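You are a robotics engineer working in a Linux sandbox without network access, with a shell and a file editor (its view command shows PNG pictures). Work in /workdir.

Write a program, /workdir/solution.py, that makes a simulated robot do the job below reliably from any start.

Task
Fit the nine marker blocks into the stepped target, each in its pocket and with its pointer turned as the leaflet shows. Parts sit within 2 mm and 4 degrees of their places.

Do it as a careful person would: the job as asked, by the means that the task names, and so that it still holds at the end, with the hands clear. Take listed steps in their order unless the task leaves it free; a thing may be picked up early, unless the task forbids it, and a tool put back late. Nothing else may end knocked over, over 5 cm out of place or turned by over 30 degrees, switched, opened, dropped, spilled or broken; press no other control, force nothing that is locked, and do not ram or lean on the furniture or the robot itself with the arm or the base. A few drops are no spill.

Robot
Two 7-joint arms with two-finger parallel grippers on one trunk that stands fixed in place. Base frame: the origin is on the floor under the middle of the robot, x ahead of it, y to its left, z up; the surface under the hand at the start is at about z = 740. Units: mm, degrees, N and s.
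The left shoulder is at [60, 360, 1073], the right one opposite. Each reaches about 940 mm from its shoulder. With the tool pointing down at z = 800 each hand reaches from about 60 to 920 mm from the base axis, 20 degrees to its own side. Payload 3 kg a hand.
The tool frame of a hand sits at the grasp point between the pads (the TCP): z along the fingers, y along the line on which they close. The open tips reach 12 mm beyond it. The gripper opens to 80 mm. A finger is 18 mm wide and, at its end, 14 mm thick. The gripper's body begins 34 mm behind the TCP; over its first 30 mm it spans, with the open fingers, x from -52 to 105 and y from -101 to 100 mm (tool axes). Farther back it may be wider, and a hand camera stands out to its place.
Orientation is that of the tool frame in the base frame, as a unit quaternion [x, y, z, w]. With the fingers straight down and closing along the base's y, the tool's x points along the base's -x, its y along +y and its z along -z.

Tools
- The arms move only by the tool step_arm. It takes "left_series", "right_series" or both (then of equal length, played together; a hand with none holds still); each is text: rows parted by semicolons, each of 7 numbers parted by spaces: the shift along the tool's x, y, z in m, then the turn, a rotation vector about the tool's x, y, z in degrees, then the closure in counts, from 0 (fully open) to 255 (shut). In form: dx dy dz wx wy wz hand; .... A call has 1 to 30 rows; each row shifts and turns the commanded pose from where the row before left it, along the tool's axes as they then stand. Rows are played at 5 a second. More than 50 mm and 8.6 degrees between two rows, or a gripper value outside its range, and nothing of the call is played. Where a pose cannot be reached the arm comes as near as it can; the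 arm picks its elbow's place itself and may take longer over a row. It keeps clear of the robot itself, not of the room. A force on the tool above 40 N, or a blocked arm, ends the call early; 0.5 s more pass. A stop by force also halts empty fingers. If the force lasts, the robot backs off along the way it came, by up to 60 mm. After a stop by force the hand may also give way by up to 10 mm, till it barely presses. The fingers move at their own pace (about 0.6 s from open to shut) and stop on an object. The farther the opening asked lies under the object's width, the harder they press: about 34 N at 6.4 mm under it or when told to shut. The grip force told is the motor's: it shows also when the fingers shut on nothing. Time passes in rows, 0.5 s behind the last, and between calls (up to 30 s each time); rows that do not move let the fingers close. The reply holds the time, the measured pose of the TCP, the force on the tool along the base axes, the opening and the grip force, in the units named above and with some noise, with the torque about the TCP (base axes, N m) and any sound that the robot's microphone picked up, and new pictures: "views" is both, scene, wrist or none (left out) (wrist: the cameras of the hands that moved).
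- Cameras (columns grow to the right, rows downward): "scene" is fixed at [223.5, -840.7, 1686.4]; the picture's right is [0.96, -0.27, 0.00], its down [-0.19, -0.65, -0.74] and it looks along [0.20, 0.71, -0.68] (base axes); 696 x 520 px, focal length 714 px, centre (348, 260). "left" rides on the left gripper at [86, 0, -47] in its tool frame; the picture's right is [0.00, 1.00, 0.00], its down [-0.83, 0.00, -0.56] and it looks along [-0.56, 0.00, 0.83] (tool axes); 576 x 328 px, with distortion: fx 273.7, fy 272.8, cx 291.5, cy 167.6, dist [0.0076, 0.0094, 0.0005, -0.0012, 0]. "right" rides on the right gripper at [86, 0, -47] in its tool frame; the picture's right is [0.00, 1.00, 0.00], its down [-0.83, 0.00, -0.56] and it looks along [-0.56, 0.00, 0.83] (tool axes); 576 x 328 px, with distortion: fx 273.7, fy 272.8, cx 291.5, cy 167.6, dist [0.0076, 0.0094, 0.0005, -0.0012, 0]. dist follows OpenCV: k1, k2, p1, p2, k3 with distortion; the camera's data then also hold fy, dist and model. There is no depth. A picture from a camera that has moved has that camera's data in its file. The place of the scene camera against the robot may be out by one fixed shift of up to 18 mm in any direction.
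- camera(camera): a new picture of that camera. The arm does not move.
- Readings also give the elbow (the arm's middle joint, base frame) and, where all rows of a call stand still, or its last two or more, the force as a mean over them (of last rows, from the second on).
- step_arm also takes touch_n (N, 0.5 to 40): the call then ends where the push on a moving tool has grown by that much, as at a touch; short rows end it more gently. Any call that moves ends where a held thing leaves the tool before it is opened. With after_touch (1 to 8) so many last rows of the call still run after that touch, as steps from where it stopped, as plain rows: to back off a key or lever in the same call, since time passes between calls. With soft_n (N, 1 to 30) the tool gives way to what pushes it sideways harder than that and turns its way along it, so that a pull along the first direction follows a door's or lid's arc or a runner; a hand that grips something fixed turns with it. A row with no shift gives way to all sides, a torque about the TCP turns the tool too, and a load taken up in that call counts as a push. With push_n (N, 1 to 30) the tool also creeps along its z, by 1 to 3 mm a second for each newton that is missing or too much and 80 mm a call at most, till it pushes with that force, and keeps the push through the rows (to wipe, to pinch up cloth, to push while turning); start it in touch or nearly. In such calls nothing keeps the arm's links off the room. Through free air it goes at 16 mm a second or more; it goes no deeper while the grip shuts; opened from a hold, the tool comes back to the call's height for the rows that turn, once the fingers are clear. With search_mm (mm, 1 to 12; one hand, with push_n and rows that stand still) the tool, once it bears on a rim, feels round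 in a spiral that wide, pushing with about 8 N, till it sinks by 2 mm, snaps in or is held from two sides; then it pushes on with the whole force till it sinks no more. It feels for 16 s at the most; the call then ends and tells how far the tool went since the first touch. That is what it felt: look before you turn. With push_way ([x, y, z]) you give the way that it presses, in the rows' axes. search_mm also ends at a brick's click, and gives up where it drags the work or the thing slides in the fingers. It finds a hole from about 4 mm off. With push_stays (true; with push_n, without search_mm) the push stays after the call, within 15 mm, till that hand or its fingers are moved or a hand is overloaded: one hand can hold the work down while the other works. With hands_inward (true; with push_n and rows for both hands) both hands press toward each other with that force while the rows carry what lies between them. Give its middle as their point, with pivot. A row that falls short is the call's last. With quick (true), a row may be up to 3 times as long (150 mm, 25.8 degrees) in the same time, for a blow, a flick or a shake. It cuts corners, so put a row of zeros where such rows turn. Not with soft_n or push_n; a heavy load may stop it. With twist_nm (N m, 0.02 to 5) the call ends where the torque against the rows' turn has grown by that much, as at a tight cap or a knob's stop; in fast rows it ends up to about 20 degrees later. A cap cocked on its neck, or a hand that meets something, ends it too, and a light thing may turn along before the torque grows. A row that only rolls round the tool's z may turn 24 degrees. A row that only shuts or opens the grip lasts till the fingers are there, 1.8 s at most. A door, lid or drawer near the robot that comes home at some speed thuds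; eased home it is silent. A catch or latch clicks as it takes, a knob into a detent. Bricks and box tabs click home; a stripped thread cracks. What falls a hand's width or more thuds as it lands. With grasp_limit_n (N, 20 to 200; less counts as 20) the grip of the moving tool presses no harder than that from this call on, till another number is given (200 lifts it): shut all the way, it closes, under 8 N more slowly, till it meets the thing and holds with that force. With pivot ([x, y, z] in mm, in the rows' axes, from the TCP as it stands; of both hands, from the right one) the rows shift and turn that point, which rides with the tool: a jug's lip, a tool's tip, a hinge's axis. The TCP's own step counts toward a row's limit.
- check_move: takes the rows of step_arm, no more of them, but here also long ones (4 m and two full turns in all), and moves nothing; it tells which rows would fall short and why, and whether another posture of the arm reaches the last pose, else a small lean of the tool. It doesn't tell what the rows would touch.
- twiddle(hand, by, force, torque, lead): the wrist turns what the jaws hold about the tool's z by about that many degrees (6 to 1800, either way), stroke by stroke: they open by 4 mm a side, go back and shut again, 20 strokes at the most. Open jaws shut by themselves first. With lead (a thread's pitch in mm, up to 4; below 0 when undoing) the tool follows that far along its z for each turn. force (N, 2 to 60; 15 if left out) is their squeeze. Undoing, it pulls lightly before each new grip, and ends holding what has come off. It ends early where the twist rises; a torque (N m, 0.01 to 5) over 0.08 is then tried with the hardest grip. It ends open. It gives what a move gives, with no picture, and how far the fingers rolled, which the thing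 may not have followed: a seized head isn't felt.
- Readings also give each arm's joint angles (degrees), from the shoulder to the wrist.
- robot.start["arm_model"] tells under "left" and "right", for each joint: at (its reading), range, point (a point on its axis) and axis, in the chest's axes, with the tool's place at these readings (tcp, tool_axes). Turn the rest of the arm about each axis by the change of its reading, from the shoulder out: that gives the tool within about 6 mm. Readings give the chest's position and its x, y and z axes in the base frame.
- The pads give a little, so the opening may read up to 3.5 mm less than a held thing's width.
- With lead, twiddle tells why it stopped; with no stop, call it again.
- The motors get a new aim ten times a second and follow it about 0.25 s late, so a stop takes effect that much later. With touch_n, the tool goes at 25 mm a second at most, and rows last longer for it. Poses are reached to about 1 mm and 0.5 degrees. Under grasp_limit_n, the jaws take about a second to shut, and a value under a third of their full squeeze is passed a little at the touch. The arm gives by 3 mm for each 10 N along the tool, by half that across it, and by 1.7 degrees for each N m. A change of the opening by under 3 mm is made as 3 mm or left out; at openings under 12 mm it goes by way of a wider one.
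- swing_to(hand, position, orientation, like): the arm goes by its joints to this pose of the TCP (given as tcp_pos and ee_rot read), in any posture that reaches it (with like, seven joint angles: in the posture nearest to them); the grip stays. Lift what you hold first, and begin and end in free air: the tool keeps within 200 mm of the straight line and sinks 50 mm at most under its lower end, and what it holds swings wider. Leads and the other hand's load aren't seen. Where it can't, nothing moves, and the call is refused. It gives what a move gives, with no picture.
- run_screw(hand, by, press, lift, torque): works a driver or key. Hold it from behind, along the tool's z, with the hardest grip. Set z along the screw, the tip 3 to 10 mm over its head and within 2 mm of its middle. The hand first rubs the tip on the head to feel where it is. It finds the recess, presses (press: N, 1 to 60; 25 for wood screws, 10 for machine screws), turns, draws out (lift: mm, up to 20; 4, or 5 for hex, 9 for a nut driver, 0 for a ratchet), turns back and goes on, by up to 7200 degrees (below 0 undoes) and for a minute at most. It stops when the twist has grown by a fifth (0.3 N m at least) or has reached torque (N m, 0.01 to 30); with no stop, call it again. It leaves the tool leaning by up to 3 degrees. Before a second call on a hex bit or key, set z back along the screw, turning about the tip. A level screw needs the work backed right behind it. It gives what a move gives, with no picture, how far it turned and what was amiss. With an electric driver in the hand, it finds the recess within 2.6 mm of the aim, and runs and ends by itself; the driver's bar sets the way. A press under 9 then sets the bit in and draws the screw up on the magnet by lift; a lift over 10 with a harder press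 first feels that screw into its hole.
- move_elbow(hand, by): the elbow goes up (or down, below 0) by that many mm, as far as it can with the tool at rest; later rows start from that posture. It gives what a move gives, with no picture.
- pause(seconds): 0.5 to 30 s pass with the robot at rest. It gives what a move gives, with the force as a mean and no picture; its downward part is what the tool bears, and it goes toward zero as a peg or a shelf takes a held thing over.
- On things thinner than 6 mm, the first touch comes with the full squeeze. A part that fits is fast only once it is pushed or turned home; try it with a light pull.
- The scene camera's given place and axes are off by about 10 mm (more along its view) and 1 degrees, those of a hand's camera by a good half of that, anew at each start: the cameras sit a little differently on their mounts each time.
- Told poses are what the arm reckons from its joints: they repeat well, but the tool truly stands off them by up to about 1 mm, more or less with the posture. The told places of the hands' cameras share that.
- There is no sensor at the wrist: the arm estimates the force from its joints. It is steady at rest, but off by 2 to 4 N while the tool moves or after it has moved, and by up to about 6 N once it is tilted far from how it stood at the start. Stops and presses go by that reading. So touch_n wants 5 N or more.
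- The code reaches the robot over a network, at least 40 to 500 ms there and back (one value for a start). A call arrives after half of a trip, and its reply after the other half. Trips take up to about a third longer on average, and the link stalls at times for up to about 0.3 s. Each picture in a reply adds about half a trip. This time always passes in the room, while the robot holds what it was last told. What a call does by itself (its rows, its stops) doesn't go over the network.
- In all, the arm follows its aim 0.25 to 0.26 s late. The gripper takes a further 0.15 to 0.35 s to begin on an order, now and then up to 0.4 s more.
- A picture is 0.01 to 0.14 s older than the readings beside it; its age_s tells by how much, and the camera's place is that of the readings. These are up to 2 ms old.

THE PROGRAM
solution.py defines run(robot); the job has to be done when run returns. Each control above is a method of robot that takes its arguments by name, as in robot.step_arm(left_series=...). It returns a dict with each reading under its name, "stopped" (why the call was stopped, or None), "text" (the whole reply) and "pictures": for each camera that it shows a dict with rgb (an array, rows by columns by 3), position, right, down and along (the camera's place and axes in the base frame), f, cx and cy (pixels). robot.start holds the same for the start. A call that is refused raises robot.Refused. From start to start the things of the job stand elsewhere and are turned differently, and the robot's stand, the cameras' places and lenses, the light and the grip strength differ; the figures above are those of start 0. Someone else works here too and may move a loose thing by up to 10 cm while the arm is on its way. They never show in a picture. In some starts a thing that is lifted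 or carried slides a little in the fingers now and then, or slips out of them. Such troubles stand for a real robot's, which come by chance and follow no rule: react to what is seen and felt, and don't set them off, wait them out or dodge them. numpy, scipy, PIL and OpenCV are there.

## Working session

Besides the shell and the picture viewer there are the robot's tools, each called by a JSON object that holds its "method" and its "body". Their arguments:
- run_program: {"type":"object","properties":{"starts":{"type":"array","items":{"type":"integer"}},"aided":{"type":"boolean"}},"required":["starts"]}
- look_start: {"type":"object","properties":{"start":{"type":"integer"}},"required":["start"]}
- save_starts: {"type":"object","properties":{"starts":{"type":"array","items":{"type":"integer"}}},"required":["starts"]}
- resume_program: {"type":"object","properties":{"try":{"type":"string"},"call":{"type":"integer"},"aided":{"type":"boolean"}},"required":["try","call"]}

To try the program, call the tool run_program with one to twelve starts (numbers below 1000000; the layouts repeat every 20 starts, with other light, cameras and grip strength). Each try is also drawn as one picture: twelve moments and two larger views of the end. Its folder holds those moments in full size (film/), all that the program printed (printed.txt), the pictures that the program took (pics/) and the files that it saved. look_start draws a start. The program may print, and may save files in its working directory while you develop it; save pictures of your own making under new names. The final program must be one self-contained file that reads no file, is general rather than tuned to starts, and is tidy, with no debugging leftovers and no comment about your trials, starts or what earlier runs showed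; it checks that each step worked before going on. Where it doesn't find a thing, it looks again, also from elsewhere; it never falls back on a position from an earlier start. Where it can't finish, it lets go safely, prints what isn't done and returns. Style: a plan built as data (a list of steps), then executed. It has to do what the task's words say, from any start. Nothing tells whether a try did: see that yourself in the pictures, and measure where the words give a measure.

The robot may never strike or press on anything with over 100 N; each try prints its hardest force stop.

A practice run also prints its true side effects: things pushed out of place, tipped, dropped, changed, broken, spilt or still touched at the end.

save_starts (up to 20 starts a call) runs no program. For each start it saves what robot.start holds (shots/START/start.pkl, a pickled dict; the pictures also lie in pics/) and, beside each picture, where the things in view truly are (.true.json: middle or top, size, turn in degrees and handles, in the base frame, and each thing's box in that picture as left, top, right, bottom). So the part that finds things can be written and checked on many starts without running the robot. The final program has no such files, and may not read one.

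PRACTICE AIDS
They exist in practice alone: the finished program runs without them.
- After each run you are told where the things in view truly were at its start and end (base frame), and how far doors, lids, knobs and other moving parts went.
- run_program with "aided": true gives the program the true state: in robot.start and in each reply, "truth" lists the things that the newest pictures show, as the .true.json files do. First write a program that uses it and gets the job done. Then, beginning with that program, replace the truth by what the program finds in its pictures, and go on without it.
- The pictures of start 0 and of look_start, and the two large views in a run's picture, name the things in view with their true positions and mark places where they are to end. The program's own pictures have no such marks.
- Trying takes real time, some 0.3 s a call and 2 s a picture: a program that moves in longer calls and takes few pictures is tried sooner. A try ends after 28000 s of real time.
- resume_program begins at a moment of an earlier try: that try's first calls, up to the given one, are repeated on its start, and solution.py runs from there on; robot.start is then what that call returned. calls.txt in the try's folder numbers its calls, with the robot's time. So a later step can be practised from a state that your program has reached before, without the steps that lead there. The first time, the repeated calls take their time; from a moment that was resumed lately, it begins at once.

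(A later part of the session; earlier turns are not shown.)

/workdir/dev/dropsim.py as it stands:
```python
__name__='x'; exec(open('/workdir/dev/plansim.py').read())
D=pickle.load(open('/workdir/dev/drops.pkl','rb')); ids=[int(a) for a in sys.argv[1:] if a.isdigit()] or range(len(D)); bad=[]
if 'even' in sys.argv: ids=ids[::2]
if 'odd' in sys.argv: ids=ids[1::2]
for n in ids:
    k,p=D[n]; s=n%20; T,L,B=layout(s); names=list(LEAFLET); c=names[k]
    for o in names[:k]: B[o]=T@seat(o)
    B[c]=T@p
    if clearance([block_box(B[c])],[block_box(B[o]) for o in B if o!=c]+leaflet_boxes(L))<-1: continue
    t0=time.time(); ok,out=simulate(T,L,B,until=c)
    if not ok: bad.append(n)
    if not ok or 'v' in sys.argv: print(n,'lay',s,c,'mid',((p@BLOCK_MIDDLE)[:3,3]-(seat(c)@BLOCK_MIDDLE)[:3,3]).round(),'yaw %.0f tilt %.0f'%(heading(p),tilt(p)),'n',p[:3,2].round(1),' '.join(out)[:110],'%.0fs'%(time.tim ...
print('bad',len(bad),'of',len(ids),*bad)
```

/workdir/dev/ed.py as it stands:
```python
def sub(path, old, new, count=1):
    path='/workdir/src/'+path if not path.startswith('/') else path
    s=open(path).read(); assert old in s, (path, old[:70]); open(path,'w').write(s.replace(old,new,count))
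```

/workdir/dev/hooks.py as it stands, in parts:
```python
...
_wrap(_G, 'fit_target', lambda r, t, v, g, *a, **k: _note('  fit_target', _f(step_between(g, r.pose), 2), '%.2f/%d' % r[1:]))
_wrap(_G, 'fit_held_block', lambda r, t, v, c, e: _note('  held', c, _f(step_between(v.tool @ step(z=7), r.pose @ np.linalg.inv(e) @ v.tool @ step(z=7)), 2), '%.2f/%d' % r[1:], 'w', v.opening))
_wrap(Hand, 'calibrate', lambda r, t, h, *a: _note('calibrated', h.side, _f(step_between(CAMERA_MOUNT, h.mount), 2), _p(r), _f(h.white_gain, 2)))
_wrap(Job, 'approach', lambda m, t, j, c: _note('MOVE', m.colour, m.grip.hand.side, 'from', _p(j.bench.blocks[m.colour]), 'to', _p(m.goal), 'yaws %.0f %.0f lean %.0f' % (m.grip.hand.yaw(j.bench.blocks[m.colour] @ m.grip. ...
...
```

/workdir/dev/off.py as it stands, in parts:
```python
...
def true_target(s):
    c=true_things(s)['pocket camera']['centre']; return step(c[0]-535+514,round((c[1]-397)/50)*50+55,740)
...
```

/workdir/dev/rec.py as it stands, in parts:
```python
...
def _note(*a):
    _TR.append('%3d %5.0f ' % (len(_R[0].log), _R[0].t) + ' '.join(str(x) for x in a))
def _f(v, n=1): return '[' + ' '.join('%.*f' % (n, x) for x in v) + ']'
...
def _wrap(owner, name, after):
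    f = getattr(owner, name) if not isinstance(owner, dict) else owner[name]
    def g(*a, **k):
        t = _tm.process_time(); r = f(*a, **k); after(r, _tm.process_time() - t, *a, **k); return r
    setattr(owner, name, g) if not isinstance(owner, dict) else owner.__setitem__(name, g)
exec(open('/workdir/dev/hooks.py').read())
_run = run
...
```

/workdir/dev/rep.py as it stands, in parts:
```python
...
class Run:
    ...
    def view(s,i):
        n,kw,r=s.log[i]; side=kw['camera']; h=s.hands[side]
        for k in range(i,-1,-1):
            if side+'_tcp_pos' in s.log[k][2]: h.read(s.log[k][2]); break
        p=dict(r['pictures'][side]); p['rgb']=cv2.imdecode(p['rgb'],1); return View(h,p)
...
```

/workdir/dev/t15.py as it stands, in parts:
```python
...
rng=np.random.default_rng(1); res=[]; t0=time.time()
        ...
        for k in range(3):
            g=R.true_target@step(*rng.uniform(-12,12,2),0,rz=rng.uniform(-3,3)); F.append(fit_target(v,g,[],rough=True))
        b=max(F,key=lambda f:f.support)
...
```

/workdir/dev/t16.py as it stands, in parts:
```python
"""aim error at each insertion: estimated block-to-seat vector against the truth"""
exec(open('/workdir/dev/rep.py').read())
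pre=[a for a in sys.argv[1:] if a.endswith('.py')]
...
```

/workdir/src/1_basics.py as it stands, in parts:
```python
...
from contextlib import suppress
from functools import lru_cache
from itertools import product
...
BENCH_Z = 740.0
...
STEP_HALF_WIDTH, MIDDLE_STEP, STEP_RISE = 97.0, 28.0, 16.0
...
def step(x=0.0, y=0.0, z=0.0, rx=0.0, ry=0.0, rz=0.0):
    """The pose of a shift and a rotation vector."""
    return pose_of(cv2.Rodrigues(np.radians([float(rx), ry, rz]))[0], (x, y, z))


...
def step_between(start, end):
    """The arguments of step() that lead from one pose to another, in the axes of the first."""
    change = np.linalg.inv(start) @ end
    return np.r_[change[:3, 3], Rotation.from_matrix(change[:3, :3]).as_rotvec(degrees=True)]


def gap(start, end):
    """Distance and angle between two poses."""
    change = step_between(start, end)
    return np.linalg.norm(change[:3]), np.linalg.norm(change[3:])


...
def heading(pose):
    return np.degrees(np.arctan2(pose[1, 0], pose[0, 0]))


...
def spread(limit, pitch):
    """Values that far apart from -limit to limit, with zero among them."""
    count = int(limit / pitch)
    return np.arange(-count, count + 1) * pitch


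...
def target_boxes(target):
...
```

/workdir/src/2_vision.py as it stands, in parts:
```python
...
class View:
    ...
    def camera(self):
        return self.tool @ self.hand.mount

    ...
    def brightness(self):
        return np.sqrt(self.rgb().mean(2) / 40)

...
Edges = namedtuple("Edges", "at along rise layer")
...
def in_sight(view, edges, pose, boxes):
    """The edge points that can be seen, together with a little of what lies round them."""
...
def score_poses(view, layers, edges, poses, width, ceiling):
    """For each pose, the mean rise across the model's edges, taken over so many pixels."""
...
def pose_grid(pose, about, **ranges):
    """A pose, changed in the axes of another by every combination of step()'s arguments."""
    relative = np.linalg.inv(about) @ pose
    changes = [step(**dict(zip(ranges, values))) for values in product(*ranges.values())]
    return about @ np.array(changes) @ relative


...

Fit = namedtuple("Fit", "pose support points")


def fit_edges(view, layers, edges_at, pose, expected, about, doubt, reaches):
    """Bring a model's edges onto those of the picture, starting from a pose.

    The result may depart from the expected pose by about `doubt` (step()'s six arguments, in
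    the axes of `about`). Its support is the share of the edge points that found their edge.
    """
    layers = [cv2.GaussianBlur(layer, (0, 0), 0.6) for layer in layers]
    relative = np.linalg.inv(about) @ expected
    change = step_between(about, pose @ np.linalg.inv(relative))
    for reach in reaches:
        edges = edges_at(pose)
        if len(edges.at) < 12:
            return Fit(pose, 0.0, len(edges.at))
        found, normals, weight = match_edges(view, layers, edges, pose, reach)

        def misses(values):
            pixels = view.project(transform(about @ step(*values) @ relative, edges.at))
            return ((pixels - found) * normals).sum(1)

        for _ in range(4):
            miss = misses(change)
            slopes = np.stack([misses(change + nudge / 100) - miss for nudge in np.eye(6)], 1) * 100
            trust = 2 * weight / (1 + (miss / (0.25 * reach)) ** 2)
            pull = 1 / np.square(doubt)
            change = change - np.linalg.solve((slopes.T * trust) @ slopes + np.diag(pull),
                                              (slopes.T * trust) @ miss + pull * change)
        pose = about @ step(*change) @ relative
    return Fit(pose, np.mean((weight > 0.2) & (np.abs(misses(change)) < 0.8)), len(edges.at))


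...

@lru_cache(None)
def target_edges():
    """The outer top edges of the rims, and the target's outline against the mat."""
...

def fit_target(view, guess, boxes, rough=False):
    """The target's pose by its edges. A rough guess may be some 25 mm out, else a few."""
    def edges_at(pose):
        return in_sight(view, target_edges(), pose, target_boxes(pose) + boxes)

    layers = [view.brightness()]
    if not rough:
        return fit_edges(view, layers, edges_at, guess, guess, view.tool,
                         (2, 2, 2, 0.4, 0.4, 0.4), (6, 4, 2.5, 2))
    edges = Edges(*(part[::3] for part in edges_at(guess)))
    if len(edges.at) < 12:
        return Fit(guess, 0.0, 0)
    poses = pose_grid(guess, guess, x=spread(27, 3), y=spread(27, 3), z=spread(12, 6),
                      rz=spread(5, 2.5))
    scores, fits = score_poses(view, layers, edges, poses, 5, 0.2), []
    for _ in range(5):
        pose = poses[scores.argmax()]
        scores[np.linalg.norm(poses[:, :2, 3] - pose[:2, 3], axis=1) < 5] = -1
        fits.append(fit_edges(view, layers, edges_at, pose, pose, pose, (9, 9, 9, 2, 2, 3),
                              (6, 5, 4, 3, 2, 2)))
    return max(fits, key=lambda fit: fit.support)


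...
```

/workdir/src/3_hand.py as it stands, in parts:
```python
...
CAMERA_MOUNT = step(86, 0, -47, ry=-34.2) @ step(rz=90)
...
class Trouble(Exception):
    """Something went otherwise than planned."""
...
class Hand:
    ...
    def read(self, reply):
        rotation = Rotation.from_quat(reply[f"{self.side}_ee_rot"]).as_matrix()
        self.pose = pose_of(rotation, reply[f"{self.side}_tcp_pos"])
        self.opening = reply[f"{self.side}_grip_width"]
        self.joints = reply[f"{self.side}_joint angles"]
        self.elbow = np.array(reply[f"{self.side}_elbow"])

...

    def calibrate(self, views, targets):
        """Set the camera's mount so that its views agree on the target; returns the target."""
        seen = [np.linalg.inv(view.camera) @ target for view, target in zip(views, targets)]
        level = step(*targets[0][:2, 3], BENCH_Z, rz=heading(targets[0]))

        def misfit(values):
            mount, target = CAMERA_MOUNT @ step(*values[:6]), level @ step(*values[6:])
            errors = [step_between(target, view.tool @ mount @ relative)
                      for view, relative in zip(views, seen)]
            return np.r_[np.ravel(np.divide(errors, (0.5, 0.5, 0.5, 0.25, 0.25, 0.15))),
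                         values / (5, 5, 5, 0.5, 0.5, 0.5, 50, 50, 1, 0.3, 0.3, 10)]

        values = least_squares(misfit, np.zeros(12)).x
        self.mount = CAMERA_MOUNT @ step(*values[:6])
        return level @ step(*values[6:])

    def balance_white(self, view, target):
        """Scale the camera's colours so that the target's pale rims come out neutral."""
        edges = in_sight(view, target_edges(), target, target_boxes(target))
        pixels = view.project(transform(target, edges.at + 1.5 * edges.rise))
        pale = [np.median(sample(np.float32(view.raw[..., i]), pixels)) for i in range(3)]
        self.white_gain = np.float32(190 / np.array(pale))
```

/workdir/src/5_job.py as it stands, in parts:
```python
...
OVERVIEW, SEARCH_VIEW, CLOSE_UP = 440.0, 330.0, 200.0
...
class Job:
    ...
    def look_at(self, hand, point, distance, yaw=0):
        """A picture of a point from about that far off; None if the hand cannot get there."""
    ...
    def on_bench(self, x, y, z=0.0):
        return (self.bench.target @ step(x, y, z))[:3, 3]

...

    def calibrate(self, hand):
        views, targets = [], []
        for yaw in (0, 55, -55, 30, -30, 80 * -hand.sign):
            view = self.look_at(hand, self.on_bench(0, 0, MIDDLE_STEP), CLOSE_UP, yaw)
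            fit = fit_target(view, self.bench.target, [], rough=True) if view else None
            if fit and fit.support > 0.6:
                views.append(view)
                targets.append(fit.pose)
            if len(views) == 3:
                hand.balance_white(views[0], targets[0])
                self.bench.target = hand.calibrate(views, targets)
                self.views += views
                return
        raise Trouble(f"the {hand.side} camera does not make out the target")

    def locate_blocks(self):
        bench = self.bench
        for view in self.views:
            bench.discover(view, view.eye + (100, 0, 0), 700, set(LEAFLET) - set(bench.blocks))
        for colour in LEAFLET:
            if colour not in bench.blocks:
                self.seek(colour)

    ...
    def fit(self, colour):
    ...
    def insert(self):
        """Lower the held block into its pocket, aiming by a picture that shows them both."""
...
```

```bash
cd /workdir && python - <<'E'
s=open('/workdir/src/2_vision.py').read()
a=s.index('def fit_target('); b=s.index('@lru_cache(None)\ndef leaflet_edges')
s=s[:a]+'''def visible_target_edges(view, boxes, pose):
    return in_sight(view, target_edges(), pose, [*target_boxes(pose), *boxes])


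def search_target(view, guess):
    """The target's pose by its edges, from a guess that may be some 25 mm out."""
    edges_at, layers = partial(visible_target_edges, view, []), [view.brightness()]
    edges = Edges(*(part[::3] for part in edges_at(guess)))
    if len(edges.at) < FEWEST_EDGE_POINTS:
        return Fit(guess, 0.0, 0)
    poses = pose_grid(guess, guess, x=spread(27, 3), y=spread(27, 3), z=spread(16, 4),
                      rz=spread(6, 2))
    scores, fits = score_poses(view, layers, edges, poses, 5, 0.2), []
    for _ in range(12):
        pose = poses[scores.argmax()]
        scores[np.linalg.norm(poses[:, :2, 3] - pose[:2, 3], axis=1) < 5] = -1
        fits.append(fit_edges(view, layers, edges_at, pose, pose, pose, (9, 9, 9, 2, 2, 3),
                              (6, 5, 4, 3, 2, 2)))
    return max(fits, key=lambda fit: fit.support)


def fit_target(view, expected, boxes):
    """The target's pose by its edges, where it is known to within a few mm."""
    edges_at, layers = partial(visible_target_edges, view, boxes), [view.brightness()]
    fits = [fit_edges(view, layers, edges_at, start, expected, view.tool, (2, 2, 2, 0.4, 0.4, 0.4),
                      (6, 4, 2.5, 2))
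            for start in pose_grid(expected, expected, x=spread(2.5, 2.5), y=spread(2.5, 2.5))]
    return max(fits, key=lambda fit: fit.support)


'''+s[b:]
s=s.replace('if len(edges.at) < 12:','if len(edges.at) < FEWEST_EDGE_POINTS:')
s=s.replace('Fit = namedtuple("Fit", "pose support points")\n','Fit = namedtuple("Fit", "pose support points")\nFEWEST_EDGE_POINTS = 12\n')
open('/workdir/src/2_vision.py','w').write(s)
import sys; sys.path.insert(0,'/workdir/dev')
from ed import sub
sub('1_basics.py','from functools import lru_cache','from functools import lru_cache, partial')
sub('3_hand.py','edges = in_sight(view, target_edges(), target, target_boxes(target))','edges = visible_target_edges(view, [], target)')
E
cat > /tmp/a.py <<'E'
exec(open('/workdir/dev/rep.py').read())
R=Run('013_start106'); h=R.hands['left']; h.mount=CAMERA_MOUNT; h.white_gain=np.ones(3,np.float32); v=R.view(40); rng=np.random.default_rng(0); t0=time.time()
print([round(search_target(v,step(514.5,105.8,740.4,rz=-.2)@step(*rng.uniform(-1,1,3)*min(k,3),rz=rng.uniform(-.3,.3)*k)).support,2) for k in range(14)],(time.time()-t0)/14)
# residuals of the calibration
for d in sorted(glob.glob('/workdir/runs/01[1-9]_start*')):
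    R=Run(d.split('/')[-1]); first=int((re.search(r'(\d+) +\d+ MOVE',R.trace) or [0,999])[1])
    for h in R.hands.values(): h.mount=CAMERA_MOUNT; h.white_gain=np.ones(3,np.float32)
    V=[R.view(int(m[1])-1) for m in re.finditer(r'^ *(\d+) +\d+ +fit_target',R.trace,re.M) if int(m[1])<first]
    for side,h in R.hands.items():
        vs=[v for v in V if v.hand is h]; F=[search_target(v,R.true_target@step(3,-4)) for v in vs]; rel=[np.linalg.inv(v.camera)@f.pose for v,f in zip(vs,F)]
        T=h.calibrate(vs,[f.pose for f in F]); print(R.name,side,np.round([f.support for f in F],2),np.round([gap(T,v.camera@r) for v,r in zip(vs,rel)],2).max(0),step_between(R.true_target,T).round(1))
E
OMP_NUM_THREADS=1 python /tmp/a.py; OMP_NUM_THREADS=1 python dev/t16.py 013 012 | cut -c1-170
```

```text
[np.float64(0.6), np.float64(0.93), np.float64(0.93), np.float64(0.93), np.float64(0.93), np.float64(0.93), np.float64(0.93), np.float64(0.93), np.float64(0.93), np.float64(0.93), np.float64(0.93), np.float64(0.93), np.float64(0.93), np.float64(0.93)] 1.3568723712648665
011_start10 left [0.9  0.93 0.93] [0.11 0.18] [ 0.2  0.3  0.1  0.1  0.1 -0.1]
011_start10 right [0.88 0.94 0.99] [0.09 0.11] [ 0.  -0.2  0.2 -0.1  0.1  0.5]
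011_start7 left [0.91 0.91 0.93] [0.26 0.18] [-0.  -0.8  0.1 -0.   0.1 -0. ]
011_start7 right [0.89 0.95 0.93] [0.1  0.17] [-0.6  0.1  0.1 -0.   0.1 -0. ]
012_start2 left [0.9  0.93 0.91] [0.48 0.11] [ 0.7  0.3 -0.2  0.   0.1 -0.4]
012_start2 right [0.97 0.89 0.91] [0.28 0.11] [-0.1 -0.3 -0.5  0.1  0.2 -0.7]
012_start7 left [0.93 0.92 0.93] [0.34 0.18] [ 0.  -0.3  0.1  0.   0.1 -0.1]
012_start7 right [0.85 0.98 0.93] [0.19 0.16] [-0.7  0.3  0.1 -0.   0.1 -0. ]
013_start104 left [0.88 0.91 0.91] [0.2  0.13] [-0.1  0.2  0.   0.   0.1 -0. ]
013_start104 right [0.94 0.91 0.93] [0.08 0.09] [-0.3  0.4  0.2 -0.   0.2  0.7]
013_start106 left [0.99 0.93 0.93] [0.09 0.15] [ 0.2  0.3 -0.2 -0.   0.2  0.8]
013_start106 right [0.87 1.   0.97] [0.31 0.14] [ 0.5  0.8  0.4  0.   0.1 -0.2]
013_start109 left [0.93 0.93 0.94] [0.11 0.12] [-0.4  0.2 -0.   0.   0.1 -0.1]
013_start109 right [0.98 0.93 0.93] [0.21 0.16] [-0.3  0.9 -0.4  0.   0.2 -0.1]
013_start113 left [0.82 0.93 0.88] [0.17 0.11] [ 0.   0.6 -0.2 -0.   0.1 -0.1]
013_start113 right [0.82 0.93 0.83] [0.27 0.18] [-0.3 -0.3 -0.2  0.1  0.1 -0.1]
013_start115 left [0.89 1.   0.96] [0.16 0.13] [-0.   0.1  0.5 -0.   0.   0.5]
013_start115 right [0.9  0.91 0.94] [0.28 0.13] [-0.   0.3 -0.4  0.   0.1  1. ]
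013_start119 left [0.88 0.94 0.92] [0.17 0.21] [-0.   0.6  0.5  0.1  0.2  0. ]
013_start119 right [0.92 0.92 0.91] [0.29 0.17] [-0.1 -0.6 -0.1 -0.   0.1 -0. ]
012_start7 367 purple r yaw -0 tilt 179 held [-0.6  0.6 -0.1] seat [-0.6  0.4 -0.4] aim [-0.  -0.2 -0.3] 0.86/162 SEARCH [0.5 0.7 0.1]
013_start106 89 pink r yaw 1 tilt 179 held [0.2 0.3 0.6] seat [-7.   0.9 -0.3] aim [-7.2  0.5 -0.8] 0.83/135 
013_start106 226 orange r yaw 1 tilt 180 held [0.2 0.3 0.9] seat [0.3 0.9 0.8] aim [ 0.1  0.6 -0.1] 0.95/152 SEARCH [3.8 0.1 -9.1]
013_start106 244 green l yaw 1 tilt 180 held [-2.4  0.5 -0.8] seat [-3.1  0.8 -1.3] aim [-0.7  0.3 -0.5] 0.88/153 SEARCH [-0.8 -0.4 -7.3]
013_start106 282 pink l yaw 1 tilt 179 held [-2.9  0.6 -1.2] seat [-2.8  0.8 -1.5] aim [ 0.1  0.2 -0.3] 0.70/224 SEARCH [-0.8 -2.5 -8.8]
013_start109 122 brown r yaw 180 tilt 179 held [-0.   0.3 -0.4] seat [ 0.8  1.2 -0.2] aim [0.8 0.9 0.2] 0.73/225 SEARCH [-1.3 -0.2 -8.1]
013_start109 139 blue r yaw 180 tilt 179 held [-0.7  0.3 -0.5] seat [ 0.9  1.  -0.9] aim [ 1.6  0.8 -0.3] 0.73/214 SEARCH [-1.5 -1.0 -8.2]
013_start113 49 teal r yaw 180 tilt 159 held [-0.6 -0.2 -0.3] seat [-0.1  0.3 -0.8] aim [ 0.5  0.5 -0.4] 0.95/170 SEARCH [-1.9 -1.0 -8.3]
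013_start113 67 red l yaw -180 tilt 158 held [-0.1  0.3 -0.2] seat [1.7 0.5 0.2] aim [1.8 0.2 0.4] 0.91/131 SEARCH [-1.7 0.6 -8.4]
013_start115 196 orange l yaw 0 tilt 179 held [-0.4  0.4  0.9] seat [-0.3  0.3  0.5] aim [ 0.1 -0.2 -0.5] 0.96/158 SEARCH [-1.2 -0.3 0.1]
75 mean [ 0.03  0.14 -0.54] sd [0.96 0.35 0.41] over 1.5: 3
```

```bash
cd /workdir && cat > /tmp/a.py <<'E'
exec(open('/workdir/dev/rep.py').read())
R=Run('013_start106'); h=R.hands['left']; h.mount=CAMERA_MOUNT; h.white_gain=np.ones(3,np.float32); view=R.view(40)
for guess in (step(514.5,105.8,740.4,rz=-.2),step(514.9,105.2,740.1,rz=-.1)):
    edges_at, layers = partial(visible_target_edges, view, []), [view.brightness()]
    edges = Edges(*(part[::3] for part in edges_at(guess)))
    poses = pose_grid(guess, guess, x=spread(27, 3), y=spread(27, 3), z=spread(16, 4), rz=spread(6, 2))
    scores=score_poses(view, layers, edges, poses, 5, 0.2); print(len(edges.at),np.isnan(scores).sum())
    for _ in range(12):
        pose = poses[scores.argmax()]; sc=scores.max()
        scores[np.linalg.norm(poses[:, :2, 3] - pose[:2, 3], axis=1) < 5] = -1
        f=fit_edges(view, layers, edges_at, pose, pose, pose, (9, 9, 9, 2, 2, 3),(6, 5, 4, 3, 2, 2)); print('%.3f'%sc,step_between(guess,pose)[[0,1,2,5]].round(),'->',step_between(guess,f.pose).round(1),'%.2f'%f.support)
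E
OMP_NUM_THREADS=1 python /tmp/a.py
```

```text
143 0
0.139 [ 3.  3.  0. -0.] -> [ 4.4  1.1 -0.9 -4.3 -0.5 -0.4] 0.54
0.111 [ 3. 15. -4.  2.] -> [ 5.9 11.2 -6.   0.  -0.2  1. ] 0.60
0.109 [  3.  -3. -16.  -0.] -> [  3.7  -2.3 -13.6  -1.1  -2.8   1.1] 0.53
0.106 [ 6. -9. -8.  2.] -> [ 6.2 -5.5 -6.  -0.  -0.2  1. ] 0.57
0.099 [  3.  21. -16.  -0.] -> [  2.9  25.8 -15.8   0.9  -1.6   1. ] 0.44
0.095 [  6. -21.  -8.   2.] -> [  6.4 -20.4  -6.2  -0.2  -0.2   1. ] 0.44
0.082 [  3.   9. -16.  -0.] -> [  3.8   8.3 -12.5   2.8  -3.1   0.6] 0.54
0.081 [18.  3.  0. -0.] -> [17.3  1.8  0.7 -2.5 -0.4  0.7] 0.35
0.077 [  3. -15. -16.  -0.] -> [  3.6 -16.8 -17.2   0.1  -1.2   1. ] 0.37
0.072 [ 3. 27. -4.  2.] -> [ 5.6 28.7 -6.  -0.1 -0.3  1. ] 0.48
0.071 [ 18.  -3. -12.  -0.] -> [ 14.2  -1.4 -11.1  -0.9  -0.5   0.9] 0.40
0.065 [-12.   3.   0.  -0.] -> [-12.3   1.5   1.1  -3.3   0.5   0. ] 0.32
143 0
0.144 [ 3.  6. -4.  0.] -> [ 5.6  5.4 -5.7  0.2 -0.3  0.9] 0.93
0.114 [ 3. 15. -4.  2.] -> [ 5.5 11.8 -5.7  0.  -0.2  0.9] 0.60
0.110 [  3.  -3. -16.   0.] -> [  3.3  -1.7 -13.4  -1.1  -2.8   1. ] 0.52
0.100 [ 3. -9. -4.  2.] -> [  5.9 -12.2  -5.6   0.1  -0.3   0.9] 0.48
0.099 [ 3. 21. -4.  2.] -> [ 5.3 22.1 -5.8 -0.1 -0.2  0.9] 0.48
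0.088 [15.  6. -8.  0.] -> [14.5  6.  -7.3  0.7 -2.8  0.9] 0.48
0.083 [  3. -21.  -4.   0.] -> [  6.  -19.8  -5.8  -0.2  -0.2   0.9] 0.44
0.077 [  3. -15. -16.   0.] -> [  3.2 -16.2 -16.9   0.1  -1.2   0.9] 0.37
0.069 [ 18.  -3. -12.   0.] -> [ 13.8  -0.8 -10.8  -0.9  -0.5   0.8] 0.40
0.067 [  3.  27. -16.   0.] -> [  2.6  26.4 -15.4   0.9  -1.6   0.9] 0.44
0.063 [ 18. -12.   4.   0.] -> [ 18.  -11.9   5.1   1.1  -0.7   1.3] 0.22
0.063 [15. 15. -8.  0.] -> [14.7 11.1 -8.8 -0.8 -3.1  0.9] 0.37
```

```bash
cd /workdir && python - <<'E'
import sys; sys.path.insert(0,'/workdir/dev')
from ed import sub
V='2_vision.py'
sub(V,'''    scores, fits = score_poses(view, layers, edges, poses, 5, 0.2), []
    for _ in range(12):
        pose = poses[scores.argmax()]
        scores[np.linalg.norm(poses[:, :2, 3] - pose[:2, 3], axis=1) < 5] = -1
        fits.append(fit_edges(view, layers, edges_at, pose, pose, pose, (9, 9, 9, 2, 2, 3),
                              (6, 5, 4, 3, 2, 2)))
''','''    scores, fits = score_poses(view, layers, edges, poses, 5, 0.2), []
    for _ in range(12):
        pose = poses[scores.argmax()]
        scores[np.linalg.norm(poses[:, :2, 3] - pose[:2, 3], axis=1) < 1] = -1
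        fits.append(fit_edges(view, layers, edges_at, pose, pose, pose, (9, 9, 9, 1, 1, 2),
                              (6, 5, 4, 3, 2, 2)))
''')
sub(V,'''y=spread(2.5, 2.5))]
    return max(fits, key=lambda fit: fit.support)''','''y=spread(2.5, 2.5))]
    return max(fits, key=lambda fit: fit.support - 0.03 * gap(expected, fit.pose)[0])''')
H='3_hand.py'
sub(H,'''    def calibrate(self, views, targets):
        """Set the camera's mount so that its views agree on the target; returns the target."""
''','''    def calibrate(self, views, targets):
        """Mount the camera so that its views agree on the target, which is returned; or None."""
''')
sub(H,'''        values = least_squares(misfit, np.zeros(12)).x
        self.mount = CAMERA_MOUNT @ step(*values[:6])
        return level @ step(*values[6:])
''','''        result = least_squares(misfit, np.zeros(12))
        if np.abs(result.fun[:-12]).max() > 3:
            return None
        self.mount = CAMERA_MOUNT @ step(*result.x[:6])
        return level @ step(*result.x[6:])
''')
J='5_job.py'
s=open('/workdir/src/'+J).read(); a=s.index('    def calibrate(self, hand):'); b=s.index('    def locate_blocks')
s=s[:a]+'''    def calibrate(self, hand):
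        """Look at the target from several sides, until the three clearest views agree."""
        sights = []
        for yaw in (0, 55, -55, 30, -30, 80, -80):
            view = self.look_at(hand, self.on_bench(0, 0, MIDDLE_STEP), CLOSE_UP, yaw)
            fit = search_target(view, self.bench.target) if view else None
            if fit and fit.support > 0.55:
                sights.append((view, fit))
                sights.sort(key=lambda sight: -sight[1].support)
                views, fits = zip(*sights[:3])
                target = hand.calibrate(views, [f.pose for f in fits]) if len(views) == 3 else None
                if target is not None:
                    hand.balance_white(views[0], target)
                    self.bench.target = target
                    self.views += views
                    return
        raise Trouble(f"the {hand.side} camera does not make out the target")

'''+s[b:]
open('/workdir/src/'+J,'w').write(s)
sub('/workdir/dev/t15.py','fit_target(v,g,[],rough=True)','search_target(v,g)')
sub('/workdir/dev/hooks.py',"_wrap(_G, 'fit_held_block'","_wrap(_G, 'search_target', lambda r, t, v, g: _note('  fit_target', _f(step_between(g, r.pose), 2), '%.2f/%d' % r[1:]))\n_wrap(_G, 'fit_held_block'")
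sub('/workdir/dev/hooks.py',"_wrap(Hand, 'calibrate', lambda r, t, h, *a: _note(","_wrap(Hand, 'calibrate', lambda r, t, h, *a: _note('PRINT calibration disagrees') if r is None else _note(")
E
cat > /tmp/a.py <<'E'
exec(open('/workdir/dev/rep.py').read())
R=Run('013_start106'); h=R.hands['left']; h.mount=CAMERA_MOUNT; h.white_gain=np.ones(3,np.float32); v=R.view(40); rng=np.random.default_rng(0); t0=time.time()
g=step(514.5,105.8,740.4,rz=-.2)
print([float(round(search_target(v,g@step(*rng.uniform(-1,1,3)*min(k,3),rz=rng.uniform(-.3,.3)*k)).support,2)) for k in range(14)],(time.time()-t0)/14)
vs=[R.view(i) for i in (37,40,43)]; P=[search_target(v,g).pose for v in vs]
for d in (0,1.5,3,4.5):
    h.mount=CAMERA_MOUNT; print(d,[h.calibrate(vs,[p@step(**{ax:d*(i==k)}) for i,p in enumerate(P)]) is not None or setattr(h,'mount',CAMERA_MOUNT) for k in range(3) for ax in 'xy' if not setattr(h,'mount',CAMERA_MOUNT)])
E
export OMP_NUM_THREADS=1; (python /tmp/a.py > /tmp/o1; python dev/t16.py 013 012 | cut -c1-170 | grep -v SEARCH >> /tmp/o1) & python dev/t15.py; wait; cat /tmp/o1
```

```text
315 wrong 0.0 least right 0.81 1.39 s each
[0.93, 0.93, 0.93, 0.93, 0.93, 0.93, 0.93, 0.93, 0.93, 0.93, 0.93, 0.93, 0.93, 0.93] 1.3445778914860316
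0 [True, True, True, True, True, True]
1.5 [True, True, True, True, True, True]
3 [None, None, True, True, True, True]
4.5 [None, None, True, True, True, True]
013_start106 89 pink r yaw 1 tilt 179 held [0.2 0.3 0.6] seat [-2.7  0.9 -0.2] aim [-3.   0.5 -0.8] 0.77/141 
75 mean [ 0.08  0.14 -0.54] sd [0.59 0.35 0.41] over 1.5: 3
```

```bash
cd /workdir && ls dev/DROPS 2>&1; grep -n "def search_target\|def fit_target\|def visible_target_edges" src/2_vision.py; sed -n '/def calibrate/,/def balance_white/p' src/3_hand.py; sed -n '/def calibrate/,/def locate_blocks/p' src/5_job.py; grep -n "rough" src/*.py
```

```text
ls: cannot access 'dev/DROPS': No such file or directory
232:def visible_target_edges(view, boxes, pose):
236:def search_target(view, guess):
253:def fit_target(view, expected, boxes):
    def calibrate(self, views, targets):
        """Mount the camera so that its views agree on the target, which is returned; or None."""
        seen = [np.linalg.inv(view.camera) @ target for view, target in zip(views, targets)]
        level = step(*targets[0][:2, 3], BENCH_Z, rz=heading(targets[0]))

        def misfit(values):
            mount, target = CAMERA_MOUNT @ step(*values[:6]), level @ step(*values[6:])
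            errors = [step_between(target, view.tool @ mount @ relative)
                      for view, relative in zip(views, seen)]
            return np.r_[np.ravel(np.divide(errors, (0.5, 0.5, 0.5, 0.25, 0.25, 0.15))),
                         values / (5, 5, 5, 0.5, 0.5, 0.5, 50, 50, 1, 0.3, 0.3, 10)]

        result = least_squares(misfit, np.zeros(12))
        if np.abs(result.fun[:-12]).max() > 3:
            return None
        self.mount = CAMERA_MOUNT @ step(*result.x[:6])
        return level @ step(*result.x[6:])

    def balance_white(self, view, target):
    def calibrate(self, hand):
        """Look at the target from several sides, until the three clearest views agree."""
        sights = []
        for yaw in (0, 55, -55, 30, -30, 80, -80):
            view = self.look_at(hand, self.on_bench(0, 0, MIDDLE_STEP), CLOSE_UP, yaw)
            fit = search_target(view, self.bench.target) if view else None
            if fit and fit.support > 0.55:
                sights.append((view, fit))
                sights.sort(key=lambda sight: -sight[1].support)
                views, fits = zip(*sights[:3])
                target = hand.calibrate(views, [f.pose for f in fits]) if len(views) == 3 else None
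                if target is not None:
                    hand.balance_white(views[0], target)
                    self.bench.target = target
                    self.views += views
                    return
        raise Trouble(f"the {hand.side} camera does not make out the target")

    def locate_blocks(self):
src/2_vision.py:212:    """The target's rough pose, as a pale rectangle on the dark mat, and how well that matches."""
src/2_vision.py:492:    """A block's pose from the rough one of its shape, made exact where its print is in view."""
src/3_hand.py:118:        """Go through the waypoints, with a short halt at each so that no corner is cut."""
```

```bash
cd /workdir && python - <<'E'
import sys; sys.path.insert(0,'/workdir/dev')
from ed import sub
H='3_hand.py'
sub(H,'''    def calibrate(self, views, targets):
        """Mount the camera so that its views agree on the target, which is returned; or None."""
        seen = [np.linalg.inv(view.camera) @ target for view, target in zip(views, targets)]
        level = step(*targets[0][:2, 3], BENCH_Z, rz=heading(targets[0]))

        def misfit(values):
            mount, target = CAMERA_MOUNT @ step(*values[:6]), level @ step(*values[6:])
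            errors = [step_between(target, view.tool @ mount @ relative)
                      for view, relative in zip(views, seen)]
            return np.r_[np.ravel(np.divide(errors, (0.5, 0.5, 0.5, 0.25, 0.25, 0.15))),
                         values / (5, 5, 5, 0.5, 0.5, 0.5, 50, 50, 1, 0.3, 0.3, 10)]

        result = least_squares(misfit, np.zeros(12))
        if np.abs(result.fun[:-12]).max() > 3:
            return None
        self.mount = CAMERA_MOUNT @ step(*result.x[:6])
        return level @ step(*result.x[6:])
''','''    def calibrate(self, sights, tolerance):
        """Set the camera's mount so that these (view, fit) pairs agree on the target.

        Returns the target, or None if they cannot be brought to within so many mm of it.
        """
        seen = [(view.tool, np.linalg.inv(view.camera) @ fit.pose) for view, fit in sights]
        first = sights[0][1].pose
        level = step(*first[:2, 3], BENCH_Z, rz=heading(first))

        def errors(values):
            mount, target = CAMERA_MOUNT @ step(*values[:6]), level @ step(*values[6:])
            return np.array([step_between(target, tool @ mount @ shown) for tool, shown in seen])

        def misfit(values):
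            return np.r_[np.ravel(errors(values) / (0.5, 0.5, 0.5, 0.25, 0.25, 0.15)),
                         values / (5, 5, 5, 0.5, 0.5, 0.5, 50, 50, 1, 0.3, 0.3, 10)]

        values = least_squares(misfit, np.zeros(12)).x
        if np.linalg.norm(errors(values)[:, :3], axis=1).max() > tolerance:
            return None
        self.mount = CAMERA_MOUNT @ step(*values[:6])
        return level @ step(*values[6:])
''')
J='5_job.py'
s=open('/workdir/src/'+J).read(); a=s.index('    def calibrate(self, hand):'); b=s.index('    def locate_blocks')
s=s[:a]+'''    def calibrate(self, hand):
        """Look at the target from several sides, until the three clearest views agree."""
        sights = []
        for yaw in (0, 55, -55, 30, -30, 80, -80):
            view = self.look_at(hand, self.on_bench(0, 0, MIDDLE_STEP), CLOSE_UP, yaw)
            fit = search_target(view, self.bench.target) if view else None
            if fit and fit.support > 0.55:
                self.views.append(view)
                sights = sorted([*sights, (view, fit)], key=lambda sight: -sight[1].support)
                spare = len(sights) - 3
                target = hand.calibrate(sights[:3], 0.8 + 0.6 * spare) if spare >= 0 else None
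                if target is not None:
                    hand.balance_white(sights[0][0], target)
                    self.bench.target = target
                    return
        raise Trouble(f"the {hand.side} camera does not make out the target")

'''+s[b:]
open('/workdir/src/'+J,'w').write(s)
E
cat > /tmp/a.py <<'E'
exec(open('/workdir/dev/rep.py').read())
R=Run('013_start106'); h=R.hands['left']; h.mount=CAMERA_MOUNT; h.white_gain=np.ones(3,np.float32)
g=step(514.5,105.8,740.4,rz=-.2)
vs=[R.view(i) for i in (37,40,43)]; F=[search_target(v,g) for v in vs]
def t(k,ax,d):
    h.mount=CAMERA_MOUNT
    return h.calibrate([(v,f._replace(pose=f.pose@step(**{ax:d*(i==k)}))) for i,(v,f) in enumerate(zip(vs,F))],.8) is not None
for d in (0,1.5,3,4.5): print(d,[t(k,ax,d) for k in range(3) for ax in 'xy'])
E
OMP_NUM_THREADS=1 python /tmp/a.py; awk 'length>100{print FILENAME": "FNR}' src/*.py; python dev/build.py
```

```text
0 [True, True, True, True, True, True]
1.5 [False, False, True, True, True, True]
3 [False, False, False, False, False, False]
4.5 [False, False, False, False, False, False]
1658 lines
```

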